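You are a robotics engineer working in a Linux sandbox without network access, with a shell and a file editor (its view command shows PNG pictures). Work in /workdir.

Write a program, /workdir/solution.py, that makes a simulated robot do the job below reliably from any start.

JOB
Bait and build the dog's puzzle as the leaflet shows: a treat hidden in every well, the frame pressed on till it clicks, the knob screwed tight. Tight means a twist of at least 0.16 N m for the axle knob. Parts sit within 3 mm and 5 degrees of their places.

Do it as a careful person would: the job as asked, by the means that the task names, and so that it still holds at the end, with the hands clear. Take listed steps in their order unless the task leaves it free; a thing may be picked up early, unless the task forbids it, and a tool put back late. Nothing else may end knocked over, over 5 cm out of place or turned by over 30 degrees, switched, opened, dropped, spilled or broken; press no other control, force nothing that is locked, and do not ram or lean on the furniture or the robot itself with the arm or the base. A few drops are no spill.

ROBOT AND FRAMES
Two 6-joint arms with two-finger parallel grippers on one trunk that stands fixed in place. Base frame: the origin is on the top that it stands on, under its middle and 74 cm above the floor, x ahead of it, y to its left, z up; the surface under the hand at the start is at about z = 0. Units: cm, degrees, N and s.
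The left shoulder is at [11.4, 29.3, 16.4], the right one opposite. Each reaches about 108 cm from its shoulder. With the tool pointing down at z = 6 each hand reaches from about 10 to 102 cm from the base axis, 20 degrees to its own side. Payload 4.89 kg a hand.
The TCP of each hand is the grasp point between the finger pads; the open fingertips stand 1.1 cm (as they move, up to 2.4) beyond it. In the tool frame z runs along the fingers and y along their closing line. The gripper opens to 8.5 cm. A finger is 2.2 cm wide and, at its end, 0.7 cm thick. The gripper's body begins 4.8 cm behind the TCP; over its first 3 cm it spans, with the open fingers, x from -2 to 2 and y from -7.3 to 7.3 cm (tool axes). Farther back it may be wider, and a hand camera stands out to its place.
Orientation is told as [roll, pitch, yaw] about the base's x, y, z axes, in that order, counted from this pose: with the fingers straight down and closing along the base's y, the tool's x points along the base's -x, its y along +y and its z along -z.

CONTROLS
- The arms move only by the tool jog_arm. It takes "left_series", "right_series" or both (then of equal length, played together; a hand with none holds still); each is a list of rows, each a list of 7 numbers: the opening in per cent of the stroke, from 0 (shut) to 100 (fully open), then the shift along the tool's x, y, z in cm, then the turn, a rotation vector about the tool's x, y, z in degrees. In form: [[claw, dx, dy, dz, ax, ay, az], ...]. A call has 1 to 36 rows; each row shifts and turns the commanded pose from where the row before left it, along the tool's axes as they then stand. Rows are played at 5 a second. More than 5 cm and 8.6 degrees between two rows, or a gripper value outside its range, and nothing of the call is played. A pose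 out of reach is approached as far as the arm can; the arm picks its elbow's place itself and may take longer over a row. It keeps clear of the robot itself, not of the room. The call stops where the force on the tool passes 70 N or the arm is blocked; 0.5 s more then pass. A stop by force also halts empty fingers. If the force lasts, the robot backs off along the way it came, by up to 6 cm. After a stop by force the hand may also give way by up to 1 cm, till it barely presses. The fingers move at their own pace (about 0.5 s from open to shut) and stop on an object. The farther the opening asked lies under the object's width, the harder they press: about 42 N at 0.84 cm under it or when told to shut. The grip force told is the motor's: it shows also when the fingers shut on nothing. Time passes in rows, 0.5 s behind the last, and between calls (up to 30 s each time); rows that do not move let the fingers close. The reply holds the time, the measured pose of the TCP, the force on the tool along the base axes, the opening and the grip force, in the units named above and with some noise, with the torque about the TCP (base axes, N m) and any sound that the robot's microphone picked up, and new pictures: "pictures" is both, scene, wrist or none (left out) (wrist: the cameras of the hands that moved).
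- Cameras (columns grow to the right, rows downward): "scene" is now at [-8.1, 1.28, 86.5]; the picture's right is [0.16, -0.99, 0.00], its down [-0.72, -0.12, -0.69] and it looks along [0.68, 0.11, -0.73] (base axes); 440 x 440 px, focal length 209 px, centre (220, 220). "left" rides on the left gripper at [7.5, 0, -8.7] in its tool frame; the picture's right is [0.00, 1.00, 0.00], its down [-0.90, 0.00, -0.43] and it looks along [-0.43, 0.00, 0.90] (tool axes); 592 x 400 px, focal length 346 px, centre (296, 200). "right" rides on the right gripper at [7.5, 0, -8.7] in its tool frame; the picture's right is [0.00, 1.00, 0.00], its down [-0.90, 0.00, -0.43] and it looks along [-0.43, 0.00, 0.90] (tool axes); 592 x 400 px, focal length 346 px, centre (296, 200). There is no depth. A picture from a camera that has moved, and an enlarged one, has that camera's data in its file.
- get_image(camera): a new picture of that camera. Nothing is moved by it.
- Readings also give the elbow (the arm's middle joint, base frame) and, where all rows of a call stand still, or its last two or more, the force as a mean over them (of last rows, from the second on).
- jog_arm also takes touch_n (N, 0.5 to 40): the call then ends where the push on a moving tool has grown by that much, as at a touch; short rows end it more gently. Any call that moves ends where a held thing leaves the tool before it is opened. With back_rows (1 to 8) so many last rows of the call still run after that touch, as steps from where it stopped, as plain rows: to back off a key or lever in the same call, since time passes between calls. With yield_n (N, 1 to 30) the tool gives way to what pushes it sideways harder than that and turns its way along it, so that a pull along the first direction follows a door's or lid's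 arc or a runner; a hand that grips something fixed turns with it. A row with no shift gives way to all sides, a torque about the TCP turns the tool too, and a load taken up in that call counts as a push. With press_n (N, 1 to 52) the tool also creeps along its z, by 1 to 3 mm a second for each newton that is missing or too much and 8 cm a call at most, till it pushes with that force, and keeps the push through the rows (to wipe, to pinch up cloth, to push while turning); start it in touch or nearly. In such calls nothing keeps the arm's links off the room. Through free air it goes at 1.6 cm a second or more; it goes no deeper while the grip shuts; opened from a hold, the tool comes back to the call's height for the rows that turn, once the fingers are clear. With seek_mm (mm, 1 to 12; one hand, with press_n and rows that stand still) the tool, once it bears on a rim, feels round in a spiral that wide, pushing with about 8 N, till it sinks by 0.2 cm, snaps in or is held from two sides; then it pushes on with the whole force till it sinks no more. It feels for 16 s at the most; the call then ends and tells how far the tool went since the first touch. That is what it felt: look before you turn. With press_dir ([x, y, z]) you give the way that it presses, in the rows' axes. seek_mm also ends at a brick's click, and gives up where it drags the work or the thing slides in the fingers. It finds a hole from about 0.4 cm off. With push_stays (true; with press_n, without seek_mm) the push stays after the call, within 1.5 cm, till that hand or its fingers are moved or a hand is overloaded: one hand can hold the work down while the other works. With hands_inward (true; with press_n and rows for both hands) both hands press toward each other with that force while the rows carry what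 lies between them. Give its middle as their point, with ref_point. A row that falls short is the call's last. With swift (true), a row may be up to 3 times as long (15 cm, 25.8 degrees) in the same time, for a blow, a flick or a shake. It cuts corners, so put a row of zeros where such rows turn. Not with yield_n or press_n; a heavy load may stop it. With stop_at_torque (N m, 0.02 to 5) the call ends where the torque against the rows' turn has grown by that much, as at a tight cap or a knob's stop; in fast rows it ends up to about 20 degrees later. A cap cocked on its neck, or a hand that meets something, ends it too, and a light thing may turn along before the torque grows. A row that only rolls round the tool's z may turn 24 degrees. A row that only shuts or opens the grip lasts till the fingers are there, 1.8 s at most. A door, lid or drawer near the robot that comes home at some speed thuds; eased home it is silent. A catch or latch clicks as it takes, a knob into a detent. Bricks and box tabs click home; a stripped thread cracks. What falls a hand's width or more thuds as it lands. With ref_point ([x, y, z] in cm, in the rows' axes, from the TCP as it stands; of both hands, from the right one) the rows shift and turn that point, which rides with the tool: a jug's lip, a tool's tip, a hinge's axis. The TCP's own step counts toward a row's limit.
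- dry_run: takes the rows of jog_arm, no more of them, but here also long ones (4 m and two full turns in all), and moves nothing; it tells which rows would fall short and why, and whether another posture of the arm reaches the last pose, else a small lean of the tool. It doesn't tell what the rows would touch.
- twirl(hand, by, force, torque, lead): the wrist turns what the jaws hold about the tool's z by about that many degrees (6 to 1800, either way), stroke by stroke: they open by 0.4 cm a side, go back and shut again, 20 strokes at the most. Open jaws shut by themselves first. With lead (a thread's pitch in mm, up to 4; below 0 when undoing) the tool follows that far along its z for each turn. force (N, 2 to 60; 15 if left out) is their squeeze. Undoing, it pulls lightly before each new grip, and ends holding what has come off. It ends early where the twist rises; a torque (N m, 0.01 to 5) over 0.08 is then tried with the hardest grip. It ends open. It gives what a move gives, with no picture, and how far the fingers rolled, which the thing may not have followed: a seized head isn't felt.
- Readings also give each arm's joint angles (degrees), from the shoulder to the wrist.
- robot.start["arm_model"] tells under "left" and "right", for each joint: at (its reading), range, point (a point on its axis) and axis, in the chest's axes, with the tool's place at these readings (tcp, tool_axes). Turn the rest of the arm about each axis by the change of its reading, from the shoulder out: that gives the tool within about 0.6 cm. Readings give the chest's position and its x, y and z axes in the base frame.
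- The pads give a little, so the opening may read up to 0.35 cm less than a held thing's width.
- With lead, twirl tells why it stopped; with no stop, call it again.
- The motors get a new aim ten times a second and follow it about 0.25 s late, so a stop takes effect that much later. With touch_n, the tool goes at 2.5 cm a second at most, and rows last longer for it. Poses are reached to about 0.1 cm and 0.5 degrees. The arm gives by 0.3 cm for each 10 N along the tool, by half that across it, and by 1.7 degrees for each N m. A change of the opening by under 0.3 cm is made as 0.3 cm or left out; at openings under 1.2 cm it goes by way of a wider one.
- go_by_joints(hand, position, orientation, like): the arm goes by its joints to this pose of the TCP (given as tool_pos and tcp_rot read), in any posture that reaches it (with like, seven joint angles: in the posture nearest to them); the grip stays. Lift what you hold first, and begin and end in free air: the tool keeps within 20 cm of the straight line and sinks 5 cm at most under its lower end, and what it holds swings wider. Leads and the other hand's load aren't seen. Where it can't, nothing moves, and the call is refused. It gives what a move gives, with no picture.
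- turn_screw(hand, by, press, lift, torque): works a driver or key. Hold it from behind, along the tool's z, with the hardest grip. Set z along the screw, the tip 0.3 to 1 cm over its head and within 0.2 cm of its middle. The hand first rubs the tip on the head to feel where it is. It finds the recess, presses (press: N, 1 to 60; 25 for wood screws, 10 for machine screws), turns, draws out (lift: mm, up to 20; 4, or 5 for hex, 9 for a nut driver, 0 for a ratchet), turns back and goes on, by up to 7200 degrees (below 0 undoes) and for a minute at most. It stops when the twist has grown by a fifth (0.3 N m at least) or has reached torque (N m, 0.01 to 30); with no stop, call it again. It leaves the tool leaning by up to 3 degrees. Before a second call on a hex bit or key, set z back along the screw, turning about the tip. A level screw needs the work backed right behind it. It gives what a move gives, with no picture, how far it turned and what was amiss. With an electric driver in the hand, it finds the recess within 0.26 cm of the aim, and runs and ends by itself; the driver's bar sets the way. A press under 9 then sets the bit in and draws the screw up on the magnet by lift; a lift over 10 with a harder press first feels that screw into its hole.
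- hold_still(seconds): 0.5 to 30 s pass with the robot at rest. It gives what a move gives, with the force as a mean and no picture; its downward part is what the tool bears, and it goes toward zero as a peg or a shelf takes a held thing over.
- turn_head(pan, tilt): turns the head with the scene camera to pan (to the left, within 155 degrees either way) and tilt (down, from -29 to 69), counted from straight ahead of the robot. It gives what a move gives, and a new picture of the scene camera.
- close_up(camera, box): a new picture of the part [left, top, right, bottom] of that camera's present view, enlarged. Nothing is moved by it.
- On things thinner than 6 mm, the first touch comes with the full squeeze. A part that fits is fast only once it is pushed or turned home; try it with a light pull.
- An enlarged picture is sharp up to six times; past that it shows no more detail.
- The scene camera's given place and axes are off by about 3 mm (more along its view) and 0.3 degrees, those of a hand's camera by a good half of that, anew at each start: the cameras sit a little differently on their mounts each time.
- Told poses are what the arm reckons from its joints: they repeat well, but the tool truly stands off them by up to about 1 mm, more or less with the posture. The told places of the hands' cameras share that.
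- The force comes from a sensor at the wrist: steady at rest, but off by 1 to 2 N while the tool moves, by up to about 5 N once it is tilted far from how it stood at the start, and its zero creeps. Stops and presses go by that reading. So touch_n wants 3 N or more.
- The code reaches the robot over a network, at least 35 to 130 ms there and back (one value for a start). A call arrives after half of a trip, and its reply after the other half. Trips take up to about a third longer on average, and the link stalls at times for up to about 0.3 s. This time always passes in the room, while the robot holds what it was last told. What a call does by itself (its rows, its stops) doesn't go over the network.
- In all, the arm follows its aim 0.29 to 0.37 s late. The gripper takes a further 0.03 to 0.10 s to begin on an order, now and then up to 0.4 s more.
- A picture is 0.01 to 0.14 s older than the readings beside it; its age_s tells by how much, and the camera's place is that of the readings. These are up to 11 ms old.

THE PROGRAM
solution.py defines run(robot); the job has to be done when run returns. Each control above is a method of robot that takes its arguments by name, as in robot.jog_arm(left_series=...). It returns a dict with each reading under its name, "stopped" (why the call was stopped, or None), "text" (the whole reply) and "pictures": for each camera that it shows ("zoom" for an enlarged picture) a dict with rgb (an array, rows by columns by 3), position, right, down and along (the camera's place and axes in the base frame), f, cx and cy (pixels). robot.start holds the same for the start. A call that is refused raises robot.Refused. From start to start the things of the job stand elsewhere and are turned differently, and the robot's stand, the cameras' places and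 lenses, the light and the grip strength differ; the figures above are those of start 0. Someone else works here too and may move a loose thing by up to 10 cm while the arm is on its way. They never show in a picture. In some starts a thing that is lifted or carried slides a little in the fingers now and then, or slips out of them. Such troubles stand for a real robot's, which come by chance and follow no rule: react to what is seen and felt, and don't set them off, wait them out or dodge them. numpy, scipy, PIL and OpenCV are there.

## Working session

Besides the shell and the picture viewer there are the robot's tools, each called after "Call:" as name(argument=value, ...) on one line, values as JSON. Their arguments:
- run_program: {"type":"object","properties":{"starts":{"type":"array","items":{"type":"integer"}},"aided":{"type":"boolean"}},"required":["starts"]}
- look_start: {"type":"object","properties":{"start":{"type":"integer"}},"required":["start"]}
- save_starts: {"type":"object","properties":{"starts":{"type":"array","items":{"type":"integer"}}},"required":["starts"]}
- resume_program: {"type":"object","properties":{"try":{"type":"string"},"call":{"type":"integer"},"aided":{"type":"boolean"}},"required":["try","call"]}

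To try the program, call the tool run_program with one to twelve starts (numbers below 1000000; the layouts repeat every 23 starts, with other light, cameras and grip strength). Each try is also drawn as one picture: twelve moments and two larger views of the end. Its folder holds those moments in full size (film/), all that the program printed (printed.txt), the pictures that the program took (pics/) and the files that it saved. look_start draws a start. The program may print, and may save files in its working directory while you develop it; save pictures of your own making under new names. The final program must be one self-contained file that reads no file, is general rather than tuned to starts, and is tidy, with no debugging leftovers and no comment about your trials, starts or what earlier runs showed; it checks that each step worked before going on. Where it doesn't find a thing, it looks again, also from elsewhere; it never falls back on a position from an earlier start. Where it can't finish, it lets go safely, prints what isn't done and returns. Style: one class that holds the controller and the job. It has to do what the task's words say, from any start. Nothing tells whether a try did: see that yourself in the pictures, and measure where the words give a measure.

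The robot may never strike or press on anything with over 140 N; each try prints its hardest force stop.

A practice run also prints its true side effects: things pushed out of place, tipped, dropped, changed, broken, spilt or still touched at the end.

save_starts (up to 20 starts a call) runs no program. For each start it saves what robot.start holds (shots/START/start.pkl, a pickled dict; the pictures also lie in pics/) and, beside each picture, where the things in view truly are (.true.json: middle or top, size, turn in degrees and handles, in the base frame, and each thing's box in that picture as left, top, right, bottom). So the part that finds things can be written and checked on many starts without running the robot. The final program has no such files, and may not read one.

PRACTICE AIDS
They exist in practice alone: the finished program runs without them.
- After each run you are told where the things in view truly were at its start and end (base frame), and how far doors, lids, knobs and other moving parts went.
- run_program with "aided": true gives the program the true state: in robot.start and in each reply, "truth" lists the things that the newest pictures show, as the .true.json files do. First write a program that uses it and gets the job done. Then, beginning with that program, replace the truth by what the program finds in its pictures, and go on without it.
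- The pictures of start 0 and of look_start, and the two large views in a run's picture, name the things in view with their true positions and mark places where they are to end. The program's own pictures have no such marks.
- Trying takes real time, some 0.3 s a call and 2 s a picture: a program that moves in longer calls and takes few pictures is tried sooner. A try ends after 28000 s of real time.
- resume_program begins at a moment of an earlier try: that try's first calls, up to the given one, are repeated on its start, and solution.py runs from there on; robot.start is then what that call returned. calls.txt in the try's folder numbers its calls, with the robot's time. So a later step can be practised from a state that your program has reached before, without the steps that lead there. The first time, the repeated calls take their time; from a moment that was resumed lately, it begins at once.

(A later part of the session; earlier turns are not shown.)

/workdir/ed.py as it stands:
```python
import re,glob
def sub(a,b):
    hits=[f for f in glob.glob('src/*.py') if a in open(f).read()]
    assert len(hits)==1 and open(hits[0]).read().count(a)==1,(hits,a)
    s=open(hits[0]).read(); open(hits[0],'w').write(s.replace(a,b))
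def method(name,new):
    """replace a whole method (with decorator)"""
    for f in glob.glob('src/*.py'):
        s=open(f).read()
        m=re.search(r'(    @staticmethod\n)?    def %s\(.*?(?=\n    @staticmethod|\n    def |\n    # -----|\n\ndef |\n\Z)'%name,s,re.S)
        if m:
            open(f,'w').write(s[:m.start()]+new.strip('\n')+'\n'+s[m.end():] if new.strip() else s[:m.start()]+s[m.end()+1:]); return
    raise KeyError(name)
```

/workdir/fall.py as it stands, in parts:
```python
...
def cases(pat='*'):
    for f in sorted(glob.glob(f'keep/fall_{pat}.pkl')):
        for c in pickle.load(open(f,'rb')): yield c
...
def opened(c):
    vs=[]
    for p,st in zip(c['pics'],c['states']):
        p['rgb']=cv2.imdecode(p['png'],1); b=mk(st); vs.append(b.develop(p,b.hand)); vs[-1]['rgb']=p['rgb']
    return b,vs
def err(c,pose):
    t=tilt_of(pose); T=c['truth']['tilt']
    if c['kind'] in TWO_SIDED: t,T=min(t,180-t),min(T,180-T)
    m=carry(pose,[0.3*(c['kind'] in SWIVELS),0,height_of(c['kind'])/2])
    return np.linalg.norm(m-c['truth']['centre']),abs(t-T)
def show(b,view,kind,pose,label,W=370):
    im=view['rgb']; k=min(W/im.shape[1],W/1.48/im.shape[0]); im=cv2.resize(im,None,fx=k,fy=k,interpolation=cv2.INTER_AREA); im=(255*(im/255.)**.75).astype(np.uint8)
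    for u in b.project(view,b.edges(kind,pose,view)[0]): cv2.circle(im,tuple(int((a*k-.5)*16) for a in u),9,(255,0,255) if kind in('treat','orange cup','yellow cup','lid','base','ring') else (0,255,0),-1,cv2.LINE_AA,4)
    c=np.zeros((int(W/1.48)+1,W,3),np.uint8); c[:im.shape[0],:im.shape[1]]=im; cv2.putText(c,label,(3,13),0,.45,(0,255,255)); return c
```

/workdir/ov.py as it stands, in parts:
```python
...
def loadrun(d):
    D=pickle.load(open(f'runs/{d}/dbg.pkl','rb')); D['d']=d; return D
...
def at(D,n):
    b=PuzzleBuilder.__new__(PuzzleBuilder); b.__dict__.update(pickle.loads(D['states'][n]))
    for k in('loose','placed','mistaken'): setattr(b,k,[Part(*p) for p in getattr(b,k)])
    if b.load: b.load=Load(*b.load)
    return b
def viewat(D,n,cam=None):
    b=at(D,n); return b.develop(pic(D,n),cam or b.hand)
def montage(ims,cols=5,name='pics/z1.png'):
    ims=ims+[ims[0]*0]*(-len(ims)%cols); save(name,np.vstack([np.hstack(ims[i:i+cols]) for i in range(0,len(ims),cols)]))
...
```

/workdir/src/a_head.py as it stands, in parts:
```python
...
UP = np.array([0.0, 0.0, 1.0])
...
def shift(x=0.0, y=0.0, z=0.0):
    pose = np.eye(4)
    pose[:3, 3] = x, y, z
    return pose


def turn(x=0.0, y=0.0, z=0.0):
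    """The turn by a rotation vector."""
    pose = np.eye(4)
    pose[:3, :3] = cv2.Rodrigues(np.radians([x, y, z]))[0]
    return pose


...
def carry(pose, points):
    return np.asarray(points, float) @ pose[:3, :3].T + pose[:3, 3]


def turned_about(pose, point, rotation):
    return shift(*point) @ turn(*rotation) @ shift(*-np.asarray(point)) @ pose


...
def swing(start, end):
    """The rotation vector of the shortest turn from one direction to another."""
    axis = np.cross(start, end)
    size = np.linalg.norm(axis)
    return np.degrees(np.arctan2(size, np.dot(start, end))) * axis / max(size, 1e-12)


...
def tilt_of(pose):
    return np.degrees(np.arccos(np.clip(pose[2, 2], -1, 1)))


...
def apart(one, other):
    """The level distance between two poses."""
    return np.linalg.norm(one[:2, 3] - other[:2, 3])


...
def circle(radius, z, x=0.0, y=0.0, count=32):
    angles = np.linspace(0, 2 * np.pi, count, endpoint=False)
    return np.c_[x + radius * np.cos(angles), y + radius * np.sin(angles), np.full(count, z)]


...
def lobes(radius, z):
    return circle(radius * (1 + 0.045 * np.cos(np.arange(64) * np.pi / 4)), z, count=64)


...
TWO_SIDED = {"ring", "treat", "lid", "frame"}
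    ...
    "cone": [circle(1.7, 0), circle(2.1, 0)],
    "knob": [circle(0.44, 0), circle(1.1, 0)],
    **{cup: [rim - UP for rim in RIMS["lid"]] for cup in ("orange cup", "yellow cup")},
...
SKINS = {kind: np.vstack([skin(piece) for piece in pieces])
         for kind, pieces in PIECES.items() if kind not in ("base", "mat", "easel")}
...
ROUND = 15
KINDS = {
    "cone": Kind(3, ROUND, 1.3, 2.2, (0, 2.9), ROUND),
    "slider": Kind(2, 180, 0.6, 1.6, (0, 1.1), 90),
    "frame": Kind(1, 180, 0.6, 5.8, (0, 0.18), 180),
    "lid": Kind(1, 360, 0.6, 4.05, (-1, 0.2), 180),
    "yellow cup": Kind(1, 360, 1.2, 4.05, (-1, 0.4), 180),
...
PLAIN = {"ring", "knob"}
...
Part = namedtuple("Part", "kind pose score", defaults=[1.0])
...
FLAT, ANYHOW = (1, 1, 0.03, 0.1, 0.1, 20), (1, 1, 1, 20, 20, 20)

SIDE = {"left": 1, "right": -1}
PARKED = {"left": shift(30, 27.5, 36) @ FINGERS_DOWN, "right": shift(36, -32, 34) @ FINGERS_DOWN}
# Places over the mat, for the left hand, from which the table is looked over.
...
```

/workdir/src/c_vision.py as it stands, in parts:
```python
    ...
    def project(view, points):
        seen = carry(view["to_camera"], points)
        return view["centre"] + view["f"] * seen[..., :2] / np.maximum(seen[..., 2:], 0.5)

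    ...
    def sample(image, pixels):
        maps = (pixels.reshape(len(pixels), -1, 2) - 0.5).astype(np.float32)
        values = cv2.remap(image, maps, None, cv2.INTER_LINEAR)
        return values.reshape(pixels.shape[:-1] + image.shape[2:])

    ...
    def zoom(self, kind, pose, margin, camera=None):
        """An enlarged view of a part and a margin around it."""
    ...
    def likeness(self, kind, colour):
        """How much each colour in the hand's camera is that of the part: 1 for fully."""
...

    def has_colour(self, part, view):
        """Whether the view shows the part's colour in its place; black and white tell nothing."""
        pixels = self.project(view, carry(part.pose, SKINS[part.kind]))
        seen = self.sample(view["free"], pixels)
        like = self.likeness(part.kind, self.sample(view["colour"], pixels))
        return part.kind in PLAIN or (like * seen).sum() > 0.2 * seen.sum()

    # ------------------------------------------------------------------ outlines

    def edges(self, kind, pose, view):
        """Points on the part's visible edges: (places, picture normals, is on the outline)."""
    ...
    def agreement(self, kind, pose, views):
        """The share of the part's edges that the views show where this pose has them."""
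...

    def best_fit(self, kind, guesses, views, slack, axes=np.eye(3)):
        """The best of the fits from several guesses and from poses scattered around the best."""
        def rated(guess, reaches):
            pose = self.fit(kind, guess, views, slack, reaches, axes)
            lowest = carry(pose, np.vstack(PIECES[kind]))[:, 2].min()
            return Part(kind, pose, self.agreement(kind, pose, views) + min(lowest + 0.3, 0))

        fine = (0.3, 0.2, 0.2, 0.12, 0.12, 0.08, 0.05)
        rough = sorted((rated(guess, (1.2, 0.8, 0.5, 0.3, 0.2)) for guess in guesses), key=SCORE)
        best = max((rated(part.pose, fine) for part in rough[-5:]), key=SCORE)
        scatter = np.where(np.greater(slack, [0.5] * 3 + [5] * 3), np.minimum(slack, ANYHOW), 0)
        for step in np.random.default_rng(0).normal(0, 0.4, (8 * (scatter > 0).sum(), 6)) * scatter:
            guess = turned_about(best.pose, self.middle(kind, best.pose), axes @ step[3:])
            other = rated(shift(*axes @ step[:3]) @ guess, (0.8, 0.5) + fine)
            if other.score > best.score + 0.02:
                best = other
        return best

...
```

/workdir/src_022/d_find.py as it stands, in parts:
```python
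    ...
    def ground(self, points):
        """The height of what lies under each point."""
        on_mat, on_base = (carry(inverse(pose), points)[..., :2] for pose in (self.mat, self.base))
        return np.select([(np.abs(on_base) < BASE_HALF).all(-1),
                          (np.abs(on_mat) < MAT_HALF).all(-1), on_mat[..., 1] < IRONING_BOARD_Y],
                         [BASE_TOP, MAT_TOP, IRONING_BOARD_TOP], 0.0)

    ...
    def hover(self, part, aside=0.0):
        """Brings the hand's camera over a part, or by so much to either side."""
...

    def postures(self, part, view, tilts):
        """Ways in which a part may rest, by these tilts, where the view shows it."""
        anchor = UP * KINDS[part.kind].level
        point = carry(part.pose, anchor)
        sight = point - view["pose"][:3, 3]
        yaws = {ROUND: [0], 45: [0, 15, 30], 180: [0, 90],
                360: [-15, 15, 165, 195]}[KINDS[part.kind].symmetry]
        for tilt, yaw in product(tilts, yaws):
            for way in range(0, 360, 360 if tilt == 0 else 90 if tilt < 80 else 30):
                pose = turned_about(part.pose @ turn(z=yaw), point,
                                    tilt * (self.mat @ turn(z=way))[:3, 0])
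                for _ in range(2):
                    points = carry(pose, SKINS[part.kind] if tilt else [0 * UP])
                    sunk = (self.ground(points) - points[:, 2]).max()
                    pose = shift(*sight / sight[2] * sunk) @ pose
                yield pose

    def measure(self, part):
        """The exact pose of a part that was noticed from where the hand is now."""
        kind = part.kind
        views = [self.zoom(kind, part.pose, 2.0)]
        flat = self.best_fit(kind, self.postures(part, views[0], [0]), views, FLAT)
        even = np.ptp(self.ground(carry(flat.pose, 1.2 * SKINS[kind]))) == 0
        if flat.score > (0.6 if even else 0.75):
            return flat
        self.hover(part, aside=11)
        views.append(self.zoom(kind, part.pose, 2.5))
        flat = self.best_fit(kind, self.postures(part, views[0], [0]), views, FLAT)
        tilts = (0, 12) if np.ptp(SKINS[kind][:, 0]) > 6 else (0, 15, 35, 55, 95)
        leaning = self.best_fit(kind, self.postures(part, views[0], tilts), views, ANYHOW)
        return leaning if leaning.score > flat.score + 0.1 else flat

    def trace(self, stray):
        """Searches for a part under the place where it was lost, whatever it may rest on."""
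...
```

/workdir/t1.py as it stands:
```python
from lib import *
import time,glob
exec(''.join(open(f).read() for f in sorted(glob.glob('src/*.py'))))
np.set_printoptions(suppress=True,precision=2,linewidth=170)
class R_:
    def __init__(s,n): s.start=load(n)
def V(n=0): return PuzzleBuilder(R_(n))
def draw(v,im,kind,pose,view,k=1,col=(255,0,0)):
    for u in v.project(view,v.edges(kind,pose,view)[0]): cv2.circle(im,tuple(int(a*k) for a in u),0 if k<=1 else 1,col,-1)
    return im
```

```bash
cd /workdir && cat > t28.py <<'E'
from fall import *
def share(b,kind,pose,view):
    px=b.project(view,carry(pose,SKINS[kind])); seen=b.sample(view['free'],px); like=b.likeness(kind,b.sample(view['colour'],px)); return (like*seen).sum()/seen.sum()
for c in cases():
    if c['kind'] in PLAIN and c['truth']:
        b,vs=opened(c); print(c['d'][-2:],c['who'],c['kind'],c['ns'],'err %.1f %.0f'%err(c,c['pose']),['%.2f'%share(b,c['kind'],c['pose'],v) for v in vs])
for d in ('023_start48','023_start53','023_start61'):
    D=loadrun(d)
    for who,kind,pose,views in D['fits']:
        if who=='inspect' and kind in PLAIN:
            n=views[0]['n']; b=at(D,n); v=viewat(D,n); print(d,n,kind,'%.2f'%b.agreement(kind,pose,[v]),'%.2f'%share(b,kind,pose,v))
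E
python3 t28.py; cat t22.py; ls -la runs/009_start*/
```

```text
48 measure ring (1269, 1274) err 0.0 1 ['0.78', '0.82']
48 trace ring (1306, 1311) err 4.0 7 ['0.00', '0.00']
48 trace ring (1331, 1336) err 3.8 7 ['0.00', '0.00']
48 trace ring (1358, 1363) err 4.0 18 ['0.00', '0.00']
48 trace ring (1386, 1391) err 5.4 14 ['0.00', '0.00']
48 trace ring (1408, 1413) err 7.5 19 ['0.00', '0.00']
48 trace ring (1438, 1443) err 5.3 19 ['0.00', '0.00']
48 trace ring (1468, 1473) err 7.2 15 ['0.00', '0.00']
48 measure knob (1484, 1490) err 0.2 0 ['0.28', '0.39']
48 trace knob (1511, 1516) err 0.6 172 ['0.37', '0.51']
48 trace knob (1543, 1548) err 5.4 3 ['0.00', '0.00']
48 measure knob (1562, 1567) err 0.2 71 ['0.56', '0.55']
48 measure knob (1573, 1578) err 0.3 71 ['0.57', '0.54']
48 measure knob (1584, 1589) err 0.0 1 ['0.53', '0.63']
48 measure knob (1626, 1631) err 0.1 1 ['0.74', '0.73']
48 measure knob (1647, 1652) err 0.2 1 ['0.72', '0.74']
53 measure ring (1052,) err 0.1 0 ['0.80']
53 trace ring (1084, 1089) err 2.6 3 ['0.01', '0.00']
53 trace ring (1111, 1116) err 0.0 0 ['0.37', '0.32']
53 trace ring (1136, 1141) err 0.1 0 ['0.40', '0.32']
53 trace ring (1166, 1171) err 0.1 0 ['0.37', '0.30']
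53 trace ring (1193, 1198) err 0.1 0 ['0.34', '0.30']
53 trace ring (1220, 1225) err 0.1 0 ['0.36', '0.31']
53 trace ring (1247, 1252) err 0.1 0 ['0.36', '0.30']
53 measure knob (1276,) err 0.0 0 ['0.32']
53 measure knob (1299,) err 0.1 0 ['0.61']
53 trace knob (1319, 1324) err 8.4 147 ['0.29', '0.35']
53 measure knob (1337, 1342) err 0.3 79 ['0.65', '0.66']
53 measure knob (1348, 1353) err 0.4 179 ['0.73', '0.65']
53 trace knob (1383, 1388) err 5.2 55 ['0.01', '0.01']
53 measure knob (1404, 1409) err 0.2 8 ['0.45', '0.46']
53 measure knob (1431, 1436) err 0.3 85 ['0.61', '0.65']
53 measure knob (1479, 1484) err 0.5 179 ['0.62', '0.66']
53 trace knob (1524, 1529) err 15.3 43 ['0.01', '0.00']
53 measure knob (1567,) err 0.0 0 ['0.44']
61 measure ring (1369,) err 0.1 0 ['0.73']
61 measure ring (1385,) err 0.1 0 ['0.75']
61 trace ring (1417, 1422) err 0.1 6 ['0.67', '0.59']
61 measure ring (1457,) err 0.1 0 ['0.71']
61 measure knob (1524,) err 0.1 0 ['0.29']
61 trace knob (1544, 1549) err 0.4 62 ['0.35', '0.39']
61 trace knob (1557, 1562) err 0.4 72 ['0.34', '0.32']
61 measure knob (1568, 1573) err 0.1 1 ['0.38', '0.48']
61 measure knob (1579, 1584) err 0.1 1 ['0.35', '0.41']
61 measure knob (1590, 1595) err 0.1 1 ['0.38', '0.37']
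61 measure knob (1601, 1606) err 0.1 1 ['0.40', '0.39']
61 measure knob (1612, 1617) err 0.1 1 ['0.40', '0.41']
61 measure knob (1623, 1628) err 0.1 1 ['0.43', '0.41']
023_start48 1295 ring 0.37 0.06
023_start48 1301 ring 0.27 0.05
023_start48 1320 ring 0.26 0.07
023_start48 1326 ring 0.38 0.04
023_start48 1347 ring 0.37 0.06
023_start48 1353 ring 0.26 0.06
023_start48 1375 ring 0.36 0.07
023_start48 1381 ring 0.25 0.06
023_start48 1397 ring 0.36 0.07
023_start48 1403 ring 0.39 0.05
023_start48 1427 ring 0.34 0.05
023_start48 1433 ring 0.39 0.05
023_start48 1457 ring 0.25 0.07
023_start48 1463 ring 0.37 0.03
023_start48 1696 knob 0.69 0.54
023_start53 1073 ring 0.37 0.08
023_start53 1079 ring 0.43 0.08
023_start53 1100 ring 0.42 0.06
023_start53 1106 ring 0.41 0.10
023_start53 1125 ring 0.42 0.07
023_start53 1131 ring 0.41 0.10
023_start53 1155 ring 0.41 0.07
023_start53 1161 ring 0.42 0.07
023_start53 1182 ring 0.41 0.08
023_start53 1188 ring 0.42 0.09
023_start53 1209 ring 0.41 0.05
023_start53 1215 ring 0.40 0.08
023_start53 1236 ring 0.39 0.08
023_start53 1242 ring 0.40 0.11
023_start53 1609 knob 0.73 0.50
023_start61 1406 ring 0.30 0.03
023_start61 1412 ring 0.31 0.06
023_start61 1445 ring 0.29 0.05
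023_start61 1451 ring 0.32 0.06
023_start61 1485 ring 0.82 0.73
"""detection in the 009 dataset (hover views), args: gain kinds"""
from t1 import *
import collections
CAL=pickle.load(open('cal.pkl','rb')); E=pickle.load(open('easels.pkl','rb'))
gain=float(sys.argv[1]); ims=[]
for s in (1,3,12,14,19,21):
    D=pickle.load(open(f'runs/009_start{s}/data.pkl','rb')); v=V(s); v.mat=shift(*D['B']+[3,0,1]); v.easel=E[s]
    pics=[('right',D['cal'][0][1])]+[(h,ps[0]) for h,t,ps in D['parts'] if 'cup' in t['name']]
    print(s,[np.round(t['centre'][:2]).tolist() for h,t,ps in D['parts'] if 'cup' in t['name']])
    for h,p in pics:
        v.hand=h; v.mount[h],v.grey[h],v.base=CAL[s,h]; q=dict(D['cal'][0][1]); v.now=q['read']; v.balance(v.develop(q,h),h)
        g=gain/(np.exp(v.grey[h][1])-8) if gain else 1; q['rgb']=np.clip(q['rgb']*g,0,255).astype(np.uint8); v.balance(v.develop(q,h),h)
        p=dict(p,rgb=np.clip(p['rgb']*g,0,255).astype(np.uint8)); v.now=p['read']; view=v.without(v.develop(p,h),[Part('easel',v.easel)]); ims.append(p['rgb'])
        print('   ',' | '.join(k[:3]+' '+'; '.join('%.0f %.0f %.2f'%(*a.pose[:2,3],a.score) for a in v.spots(k,view)[:3]) for k in ('orange cup','yellow cup')))
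runs/009_start1/:
total 33172
drwxr-xr-x  2 agent agent     4096 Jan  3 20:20 .
drwxr-xr-x 50 agent agent     4096 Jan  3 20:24 ..
-rw-r--r--  1 agent agent     1983 Jan  1  1970 calls.txt
-rw-r--r--  1 agent agent 32916365 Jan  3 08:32 data.pkl
-rw-r--r--  1 agent agent  1018725 Jan  1  1970 film.png
-rw-r--r--  1 agent agent     4539 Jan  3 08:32 log.txt
-rw-r--r--  1 agent agent        0 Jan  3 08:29 printed.txt
-rw-r--r--  1 agent agent     4125 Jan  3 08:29 solution.py

runs/009_start12/:
total 28988
drwxr-xr-x  2 agent agent     4096 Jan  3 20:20 .
drwxr-xr-x 50 agent agent     4096 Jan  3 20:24 ..
-rw-r--r--  1 agent agent     1705 Jan  1  1970 calls.txt
-rw-r--r--  1 agent agent 28648667 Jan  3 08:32 data.pkl
-rw-r--r--  1 agent agent  1007290 Jan  1  1970 film.png
-rw-r--r--  1 agent agent     3952 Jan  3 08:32 log.txt
-rw-r--r--  1 agent agent        0 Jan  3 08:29 printed.txt
-rw-r--r--  1 agent agent     4125 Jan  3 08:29 solution.py

runs/009_start14/:
total 39404
drwxr-xr-x  2 agent agent     4096 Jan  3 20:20 .
drwxr-xr-x 50 agent agent     4096 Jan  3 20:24 ..
-rw-r--r--  1 agent agent     2414 Jan  1  1970 calls.txt
-rw-r--r--  1 agent agent 39318362 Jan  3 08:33 data.pkl
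-rw-r--r--  1 agent agent   997568 Jan  1  1970 film.png
-rw-r--r--  1 agent agent     5475 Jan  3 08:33 log.txt
-rw-r--r--  1 agent agent        0 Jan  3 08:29 printed.txt
-rw-r--r--  1 agent agent     4125 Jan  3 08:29 solution.py

runs/009_start19/:
total 31116
drwxr-xr-x  2 agent agent     4096 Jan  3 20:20 .
drwxr-xr-x 50 agent agent     4096 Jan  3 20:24 ..
-rw-r--r--  1 agent agent     1837 Jan  1  1970 calls.txt
-rw-r--r--  1 agent agent 30782701 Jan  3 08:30 data.pkl
-rw-r--r--  1 agent agent  1047277 Jan  1  1970 film.png
-rw-r--r--  1 agent agent     4225 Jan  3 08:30 log.txt
-rw-r--r--  1 agent agent        0 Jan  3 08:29 printed.txt
-rw-r--r--  1 agent agent     4125 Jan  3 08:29 solution.py

runs/009_start21/:
total 31084
drwxr-xr-x  2 agent agent     4096 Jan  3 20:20 .
drwxr-xr-x 50 agent agent     4096 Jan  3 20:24 ..
-rw-r--r--  1 agent agent     1844 Jan  1  1970 calls.txt
-rw-r--r--  1 agent agent 30782705 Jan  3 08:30 data.pkl
-rw-r--r--  1 agent agent  1012588 Jan  1  1970 film.png
-rw-r--r--  1 agent agent     4231 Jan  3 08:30 log.txt
-rw-r--r--  1 agent agent        0 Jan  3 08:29 printed.txt
-rw-r--r--  1 agent agent     4125 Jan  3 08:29 solution.py

runs/009_start3/:
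total 26928
drwxr-xr-x  2 agent agent     4096 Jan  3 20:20 .
drwxr-xr-x 50 agent agent     4096 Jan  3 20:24 ..
-rw-r--r--  1 agent agent     1561 Jan  1  1970 calls.txt
-rw-r--r--  1 agent agent 26514765 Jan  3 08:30 data.pkl
-rw-r--r--  1 agent agent  1030310 Jan  1  1970 film.png
-rw-r--r--  1 agent agent     3661 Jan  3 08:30 log.txt
-rw-r--r--  1 agent agent        0 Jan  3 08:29 printed.txt
-rw-r--r--  1 agent agent     4125 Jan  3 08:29 solution.py
```

```bash
cd /workdir && cat > p2.py <<'E'
from ed import *
method('has_colour','''
    def has_colour(self, part, view):
        """Whether the view shows the part's colour in its place; the black knob may gleam."""
        pixels = self.project(view, carry(part.pose, SKINS[part.kind]))
        seen = self.sample(view["free"], pixels)
        like = self.likeness(part.kind, self.sample(view["colour"], pixels))
        return (like * seen).sum() > (0.05 if part.kind == "knob" else 0.2) * seen.sum()
''')
method('postures','''
    def postures(self, part, view, tilts):
        """Ways in which a part may rest, by these tilts, where the view shows it."""
        point = carry(part.pose, UP * KINDS[part.kind].level)
        upright = turned_about(part.pose, point, swing(part.pose[:3, 2], UP))
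        sight = point - view["pose"][:3, 3]
        yaws = {ROUND: [0], 45: [0, 15, 30], 180: [0, 90],
                360: [-15, 15, 165, 195]}[KINDS[part.kind].symmetry]
        for tilt, yaw in product(tilts, yaws):
            for way in range(0, 360, {0: 360, 90: 30, 180: 360}.get(tilt, 90)):
                pose = upright @ turn(z=yaw)
                pose = turned_about(pose, point, tilt * (pose @ turn(z=way))[:3, 0])
                for _ in range(2):
                    points = carry(pose, SKINS[part.kind] if tilt else [0 * UP])
                    sunk = (self.ground(points) - points[:, 2]).max()
                    pose = shift(*sight / sight[2] * sunk) @ pose
                yield pose
''')
method('measure','''
    def measure(self, part):
        """The exact pose of a part that is roughly known and lies under the hand's camera."""
        kind = part.kind
        views = [self.zoom(kind, part.pose, 2.0)]
        flat = self.best_fit(kind, self.postures(part, views[0], [0]), views, FLAT)
        even = np.ptp(self.ground(carry(flat.pose, 1.2 * SKINS[kind]))) == 0
        if flat.score > (0.6 if even else 0.75) and kind not in self.fallen:
            return flat
        self.hover(part, aside=11)
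        views.append(self.zoom(kind, part.pose, 2.5))
        flat = self.best_fit(kind, self.postures(part, views[0], [0]), views, FLAT)
        guesses = [part.pose, *self.postures(part, views[0], (0, 13, 35, 55, 90, 130, 180))]
        leaning = self.best_fit(kind, guesses, views, ANYHOW)
        return leaning if leaning.score > flat.score + 0.1 else flat
''')
sub('''            return Part(kind, pose, self.agreement(kind, pose, views) + min(lowest + 0.3, 0))
''','''            doubt = max(-0.3 - lowest, 0) + 0.04 * (pose[2, 2] < -0.2)
            return Part(kind, pose, self.agreement(kind, pose, views) - doubt)
''')
E
python3 p2.py; cat > t29.py <<'E'
from fall import *
seen={}; ims=[]
for c in cases(sys.argv[1]):
    if len(c['ns'])<2 or not c['truth']: continue
    key=(c['kind'],c['who'],tuple(np.round(c['truth']['centre'])))
    seen[key]=seen.get(key,0)+1
    if seen[key]>2 : continue
    if len(sys.argv)>2 and c['kind'] not in sys.argv[2:]: continue
    b,vs=opened(c); k=c['kind']; t=time.time()
    seed=Part(k,c['pose']) if c['who']=='trace' else Part(k,c['seed']) if 'seed' in c else min((p for p in b.loose if p.kind==k),key=lambda p:apart(p.pose,c['pose']))
    q=list(vs); b.zoom=lambda *a:q.pop(0); b.hover=lambda *a,**k:None; b.fallen={k}
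    sc=[]; bf=b.best_fit
    def f(*a): r=bf(*a); sc.append(r.score); return r
    b.best_fit=f
    r=b.measure(seed); e=err(c,r.pose); bad=e[0]>.45 or e[1]>8
    print(c['d'][-2:],c['who'],k,c['ns'],c['truth']['tilt'],'seed %.1f'%err(c,seed.pose)[0],'new %.2f %.0f'%e,np.array(sc),b.has_colour(r,vs[0]),'%.1fs'%(time.time()-t),'BAD'*int(bad))
    if bad and b.has_colour(r,vs[0]): ims+=[show(b,v,k,r.pose,'%s %d'%(c['d'],n)) for v,n in zip(vs,c['ns'])]
if ims: montage(ims[:24],4)
E
python3 t29.py '023*'
```

```text
48 trace slider (365, 370) 13 seed 0.1 new 2.15 152 [0.49 0.38 0.76] True 2.5s BAD
48 trace cone (526, 531) 0 seed 0.1 new 0.06 0 [0.72 0.72 0.74] True 2.1s 
48 trace cone (609, 614) 108 seed 2.7 new 0.11 0 [0.33 0.24 0.75] True 2.1s 
48 measure cone (620, 625) 22 seed 0.6 new 0.16 0 [0.31 0.26 0.82] True 2.5s 
48 measure cone (721, 726) 108 seed 1.1 new 0.07 0 [0.21 0.15 0.7 ] True 2.4s 
48 trace treat (869, 874) 0 seed 0.1 new 0.06 0 [0.85 0.85 0.87] True 1.5s 
48 trace yellow cup (944, 949) 90 seed 0.9 new 0.46 2 [0.39 0.33 0.64] True 3.1s BAD
48 measure yellow cup (963, 968) 90 seed 1.9 new 0.15 5 [0.23 0.25 0.68] True 3.5s 
48 measure yellow cup (999, 1004) 90 seed 1.9 new 0.11 4 [0.23 0.28 0.69] True 3.6s 
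48 measure treat (1032, 1037) 32 seed 0.6 new 0.06 1 [0.48 0.37 0.8 ] True 2.3s 
48 trace treat (1076, 1081) 0 seed 0.1 new 0.04 0 [0.81 0.82 0.87] True 1.3s 
48 measure ring (1269, 1274) 0 seed 0.2 new 0.03 1 [0.45 0.32 0.87] True 2.3s 
48 trace ring (1306, 1311) 70 seed 4.0 new 4.02 7 [0.37 0.33 0.66] False 1.2s BAD
48 trace ring (1331, 1336) 70 seed 3.8 new 3.83 6 [0.36 0.32 0.51] False 1.7s BAD
48 measure knob (1484, 1490) 0 seed 0.3 new 0.17 0 [0.43 0.34 0.65] True 2.7s 
48 trace knob (1511, 1516) 180 seed 0.6 new 0.17 180 [0.6  0.55 0.64] True 2.2s BAD
48 trace knob (1543, 1548) 29 seed 5.4 new 5.48 65 [0.31 0.26 0.44] False 2.3s BAD
48 measure knob (1562, 1567) 29 seed 2.7 new 0.01 1 [0.4  0.33 0.7 ] True 3.2s 
48 measure knob (1573, 1578) 29 seed 2.7 new 0.09 1 [0.41 0.35 0.7 ] True 3.3s 
48 measure knob (1626, 1631) 0 seed 0.1 new 0.08 0 [0.56 0.56 0.58] True 2.9s 
48 measure knob (1647, 1652) 0 seed 0.2 new 0.14 0 [0.57 0.52 0.56] True 2.9s 
48 trace pin (1756, 1761) 85 seed 17.2 new 17.86 12 [0.42 0.25 0.42] False 1.6s BAD
48 measure pin (1775, 1780) 85 seed 3.6 new 0.05 0 [0.3  0.19 0.72] True 2.0s 
48 measure pin (1814, 1819) 85 seed 3.6 new 0.04 1 [0.31 0.18 0.72] True 2.4s 
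53 trace cone (461, 466) 0 seed 0.0 new 0.03 0 [0.64 0.62 0.63] True 2.4s 
53 trace cone (544, 549) 0 seed 0.1 new 0.06 0 [0.7  0.68 0.68] True 1.9s 
53 measure cone (595, 600) 15 seed 0.7 new 0.08 0 [0.38 0.29 0.73] True 2.1s 
53 measure treat (706, 711) 27 seed 0.6 new 0.11 0 [0.46 0.43 0.87] True 2.3s 
53 trace treat (744, 749) 131 seed 0.1 new 0.08 1 [0.52 0.4  0.75] True 1.4s 
53 trace yellow cup (860, 865) 35 seed 0.1 new 0.08 12 [0.35 0.37 0.52] True 3.5s BAD
53 trace yellow cup (882, 887) 35 seed 0.2 new 0.20 17 [0.34 0.29 0.45] True 3.8s BAD
53 measure yellow cup (893, 898) 35 seed 1.2 new 0.15 0 [0.36 0.3  0.83] True 3.9s 
53 measure yellow cup (932, 937) 35 seed 1.6 new 1.02 35 [0.34 0.28 0.33] True 4.6s BAD
53 trace lid (998, 1003) 180 seed 7.6 new 7.42 81 [0.42 0.38 0.59] False 3.2s BAD
53 trace ring (1084, 1089) 90 seed 2.6 new 2.89 2 [0.45 0.41 0.66] False 1.2s BAD
53 trace ring (1111, 1116) 90 seed 0.0 new 0.02 0 [0.36 0.39 0.84] True 1.6s 
53 trace knob (1319, 1324) 180 seed 8.4 new 6.73 95 [0.4  0.31 0.46] True 2.3s BAD
53 measure knob (1337, 1342) 180 seed 0.6 new 0.18 1 [0.48 0.38 0.65] True 2.8s 
53 measure knob (1348, 1353) 180 seed 0.4 new 0.07 1 [0.48 0.45 0.67] True 2.9s 
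53 trace knob (1383, 1388) 90 seed 5.2 new 5.87 15 [0.35 0.29 0.42] False 2.2s BAD
53 measure knob (1404, 1409) 90 seed 3.1 new 0.09 1 [0.26 0.22 0.76] True 3.0s 
53 measure knob (1431, 1436) 180 seed 0.5 new 0.11 1 [0.47 0.33 0.6 ] True 2.8s 
53 measure knob (1479, 1484) 180 seed 0.1 new 0.46 179 [0.45 0.33 0.55] True 2.9s BAD
53 trace knob (1524, 1529) 0 seed 15.3 new 14.35 88 [0.28 0.26 0.4 ] False 2.2s BAD
53 trace pin (1669, 1674) 85 seed 1.9 new 0.04 3 [0.35 0.27 0.83] True 1.4s 
53 measure pin (1688, 1693) 85 seed 2.1 new 0.10 2 [0.28 0.17 0.77] True 1.9s 
53 measure pin (1727, 1731) 85 seed 2.1 new 0.11 1 [0.27 0.17 0.75] True 1.9s 
61 measure treat (116, 121) 34 seed 0.6 new 0.06 0 [0.44 0.39 0.87] True 2.1s 
61 measure treat (194, 199) 29 seed 0.6 new 0.13 1 [0.54 0.53 0.81] True 2.0s 
61 trace slider (367, 372) 13 seed 0.1 new 0.08 0 [0.45 0.44 0.75] True 2.2s 
61 trace cone (528, 533) 140 seed 10.4 new 10.42 140 [0.34 0.22 0.26] False 1.9s BAD
61 trace cone (617, 622) 0 seed 0.0 new 0.02 0 [0.73 0.76 0.77] True 1.8s 
61 measure cone (676, 681) 140 seed 1.2 new 0.21 0 [0.34 0.25 0.48] True 2.5s 
61 measure cone (699, 704) 140 seed 1.2 new 0.22 0 [0.32 0.28 0.48] True 2.5s 
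61 measure treat (887, 892) 43 seed 0.5 new 0.10 0 [0.33 0.37 0.86] True 2.1s 
61 trace treat (931, 936) 29 seed 0.2 new 0.16 1 [0.58 0.46 0.77] True 1.5s 
61 trace yellow cup (1047, 1052) 0 seed 0.4 new 0.42 1 [0.42 0.35 0.65] True 3.4s 
61 trace treat (1135, 1140) 0 seed 0.1 new 0.07 19 [0.75 0.77 0.87] True 1.3s BAD
61 trace lid (1246, 1251) 0 seed 0.3 new 0.13 0 [0.61 0.65 0.67] True 3.0s 
61 trace lid (1329, 1334) 0 seed 0.2 new 0.18 0 [0.67 0.72 0.72] True 3.4s 
61 trace ring (1417, 1422) 180 seed 0.1 new 0.09 0 [0.69 0.7  0.74] True 1.4s 
61 trace knob (1544, 1549) 90 seed 0.4 new 0.09 1 [0.44 0.4  0.68] True 2.5s 
61 trace knob (1557, 1562) 90 seed 0.4 new 0.10 0 [0.38 0.33 0.73] True 2.8s 
61 measure knob (1568, 1573) 90 seed 2.9 new 0.13 0 [0.38 0.35 0.74] True 2.8s 
61 measure knob (1579, 1584) 90 seed 2.8 new 0.10 0 [0.4  0.35 0.73] True 3.1s 
61 trace pin (1688, 1693) 85 seed 20.1 new 20.06 81 [0.36 0.28 0.43] False 1.6s BAD
61 measure pin (1714, 1719) 85 seed 5.6 new 0.21 0 [0.27 0.19 0.63] True 2.4s 
61 measure pin (1753, 1758) 85 seed 5.8 new 0.24 0 [0.26 0.22 0.63] True 2.2s 
```

```bash
cd /workdir && cat > p3.py <<'E'
from ed import *
method('postures','''
    @staticmethod
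    def tumbles(part, tilts):
        """The part's pose, turned on the spot and tipped by these tilts in all directions."""
        point = carry(part.pose, UP * KINDS[part.kind].level)
        yaws = {ROUND: [0], 45: [0, 15, 30], 180: [0, 90],
                360: [-15, 0, 15, 165, 180, 195]}[KINDS[part.kind].symmetry]
        for tilt, yaw in product(tilts, yaws):
            pose = part.pose @ turn(z=yaw)
            for way in range(0, 360, {0: 360, 90: 30, 180: 360}.get(tilt, 90)):
                yield turned_about(pose, point, tilt * (pose @ turn(z=way))[:3, 0])

    def postures(self, part, view, tilts):
        """Ways in which a part may rest on the ground, by these tilts, where the view shows it."""
        point = carry(part.pose, UP * KINDS[part.kind].level)
        upright = turned_about(part.pose, point, swing(part.pose[:3, 2], UP))
        sight = point - view["pose"][:3, 3]
        for pose in self.tumbles(Part(part.kind, upright), tilts):
            for _ in range(2):
                points = carry(pose, SKINS[part.kind] if tilt_of(pose) > 1 else [0 * UP])
                sunk = (self.ground(points) - points[:, 2]).max()
                pose = shift(*sight / sight[2] * sunk) @ pose
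            yield pose
''')
method('measure','''
    def measure(self, part):
        """The exact pose of a part that is roughly known and lies under the hand's camera."""
        kind = part.kind
        views = [self.zoom(kind, part.pose, 2.0)]
        flat = self.best_fit(kind, self.postures(part, views[0], [0]), views, FLAT)
        even = np.ptp(self.ground(carry(flat.pose, 1.2 * SKINS[kind]))) == 0
        if flat.score > (0.6 if even else 0.75) and kind not in self.fallen:
            return flat
        self.hover(part, aside=11)
        views.append(self.zoom(kind, part.pose, 2.5))

        def likeliest(groups):
            return max((self.best_fit(kind, guesses, views, ANYHOW) for guesses in groups),
                       key=lambda fitted: self.evidence(fitted, views))

        best = likeliest([[part.pose], *(self.postures(part, views[0], tilts) for tilts in TILTS)])
        best = likeliest(self.tumbles(best, tilts) for tilts in TILTS)
        flat = self.best_fit(kind, self.postures(best, views[0], [0]), views, FLAT)
        if flat.score > best.score - 0.1 * (tilt_of(best) < 45 or kind in TWO_SIDED):
            best = flat
        return best if self.has_colour(best, views[0]) else best._replace(score=0.0)
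''')
sub('''            doubt = max(-0.3 - lowest, 0) + 0.04 * (pose[2, 2] < -0.2)
            return Part(kind, pose, self.agreement(kind, pose, views) - doubt)
''','''            return Part(kind, pose, self.agreement(kind, pose, views) + min(lowest + 0.3, 0))
''')
sub('''    def best_fit(self''','''    def evidence(self, part, views):
        """Ranks fits that show different sides of a part: the more edges agree, the better."""
        places = np.vstack([self.edges(part.kind, part.pose, view)[0] for view in views])
        length = np.minimum(np.linalg.norm(np.diff(places, axis=0), axis=1), 0.5).sum()
        return (part.score - 0.4) * length

    def best_fit(self''')
sub('''
SIDE = {"left"''','''# How a part may be tilted: fairly upright, on its side, or upside down.
TILTS = ((0, 13, 35, 55), (90,), (130, 155, 180))

SIDE = {"left"''')
sub('''"knob": [circle(0.44, 0), circle(1.1, 0)],''','''"knob": [circle(0.42, 0.1), circle(0.52, 0), circle(1.1, 0), lobes(1.62, 0.6)],''')
E
python3 p3.py; python3 t29.py '023*'
```

```text
Traceback (most recent call last):
  File "/workdir/t29.py", line 15, in <module>
    r=b.measure(seed); e=err(c,r.pose); bad=e[0]>.45 or e[1]>8
  File "<string>", line 903, in measure
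  File "<string>", line 64, in tilt_of
TypeError: tuple indices must be integers or slices, not tuple
```

```bash
cd /workdir && sed -i 's/(tilt_of(best) < 45/(tilt_of(best.pose) < 45/' src/d_find.py; python3 t29.py '023*'
```

```text
Still running in the background as job /tmp/bash_jobs.1000/348c0e2714ef (pid 2504).
```

```bash
cut -c1-150 /tmp/bash_jobs.1000/348c0e2714ef/stdout | grep -v "False" | grep "knob\|cup\|slider\|BAD\|140"
```

```text
48 trace slider (365, 370) 13 seed 0.1 new 2.15 152 [0.49 0.76 0.76 0.46 0.8  0.8  0.34 0.76 0.38] True 8.8s BAD
48 trace yellow cup (944, 949) 90 seed 0.9 new 0.33 2 [0.39 0.35 0.41 0.64 0.53 0.64 0.42 0.64 0.32] True 10.6s 
48 measure yellow cup (963, 968) 90 seed 1.9 new 0.15 5 [0.28 0.3  0.3  0.68 0.33 0.68 0.3  0.69 0.29] True 15.5s 
48 measure yellow cup (999, 1004) 90 seed 1.9 new 0.11 4 [0.23 0.26 0.3  0.69 0.34 0.69 0.38 0.69 0.26] True 15.8s 
48 measure knob (1484, 1490) 0 seed 0.3 new 0.14 0 [0.43 0.65 0.65 0.43 0.49 0.65 0.45 0.49 0.64] True 10.2s 
48 trace knob (1511, 1516) 180 seed 0.6 new 0.09 1 [0.6  0.61 0.64 0.59 0.66 0.66 0.6  0.61 0.56] True 8.8s 
48 measure knob (1562, 1567) 29 seed 2.7 new 0.01 1 [0.4  0.38 0.7  0.42 0.45 0.7  0.44 0.43 0.34] True 12.6s 
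48 measure knob (1573, 1578) 29 seed 2.7 new 0.09 1 [0.41 0.36 0.7  0.45 0.43 0.7  0.38 0.41 0.34] True 12.5s 
48 measure knob (1626, 1631) 0 seed 0.1 new 0.08 0 [0.56 0.58 0.58 0.43 0.48 0.58 0.44 0.48 0.56] True 12.6s 
48 measure knob (1647, 1652) 0 seed 0.2 new 0.14 0 [0.57 0.56 0.56 0.4  0.35 0.56 0.4  0.45 0.52] True 11.2s 
53 trace yellow cup (860, 865) 35 seed 0.1 new 0.12 1 [0.37 0.52 0.83 0.4  0.84 0.83 0.55 0.84 0.37] True 13.0s 
53 trace yellow cup (882, 887) 35 seed 0.2 new 0.15 0 [0.37 0.45 0.85 0.41 0.86 0.85 0.41 0.86 0.32] True 13.5s 
53 measure yellow cup (893, 898) 35 seed 1.2 new 0.15 0 [0.36 0.31 0.83 0.4  0.82 0.83 0.48 0.83 0.32] True 16.2s 
53 measure yellow cup (932, 937) 35 seed 1.6 new 0.14 0 [0.34 0.33 0.85 0.33 0.85 0.85 0.36 0.85 0.31] True 15.4s 
53 trace knob (1319, 1324) 180 seed 8.4 new 6.68 139 [0.4  0.36 0.45 0.46 0.42 0.46 0.36 0.39 0.31] True 8.7s BAD
53 measure knob (1337, 1342) 180 seed 0.6 new 0.14 1 [0.48 0.56 0.49 0.49 0.7  0.7  0.49 0.44 0.44] True 12.4s 
53 measure knob (1348, 1353) 180 seed 0.4 new 0.04 1 [0.48 0.54 0.58 0.52 0.72 0.72 0.54 0.46 0.45] True 10.8s 
53 measure knob (1404, 1409) 90 seed 3.1 new 0.09 1 [0.26 0.2  0.39 0.76 0.35 0.76 0.36 0.48 0.29] True 10.5s 
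53 measure knob (1431, 1436) 180 seed 0.5 new 0.09 1 [0.47 0.54 0.54 0.39 0.66 0.67 0.41 0.54 0.32] True 12.6s 
53 measure knob (1479, 1484) 180 seed 0.1 new 0.09 1 [0.45 0.52 0.55 0.43 0.68 0.68 0.43 0.54 0.32] True 9.8s 
61 trace slider (367, 372) 13 seed 0.1 new 0.08 0 [0.45 0.75 0.75 0.41 0.78 0.75 0.75 0.78 0.44] True 8.8s 
61 measure cone (676, 681) 140 seed 1.2 new 0.19 0 [0.34 0.44 0.43 0.52 0.52 0.52 0.37 0.42 0.25] True 10.1s 
61 measure cone (699, 704) 140 seed 1.2 new 0.22 0 [0.32 0.39 0.41 0.52 0.52 0.52 0.36 0.42 0.25] True 9.2s 
61 trace yellow cup (1047, 1052) 0 seed 0.4 new 0.42 1 [0.42 0.65 0.65 0.44 0.66 0.65 0.46 0.65 0.35] True 12.7s 
61 trace treat (1135, 1140) 0 seed 0.1 new 0.07 18 [0.75 0.87 0.87 0.86 0.87 0.87 0.87 0.87 0.77] True 4.8s BAD
61 trace knob (1544, 1549) 90 seed 0.4 new 0.11 1 [0.44 0.49 0.48 0.66 0.59 0.66 0.45 0.61 0.4 ] True 8.6s 
61 trace knob (1557, 1562) 90 seed 0.4 new 0.07 0 [0.38 0.4  0.42 0.73 0.51 0.73 0.37 0.53 0.33] True 10.6s 
61 measure knob (1568, 1573) 90 seed 2.9 new 0.11 0 [0.38 0.34 0.4  0.75 0.5  0.75 0.41 0.5  0.31] True 11.3s 
61 measure knob (1579, 1584) 90 seed 2.8 new 0.10 0 [0.4  0.37 0.39 0.73 0.49 0.74 0.37 0.49 0.34] True 11.1s 
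```

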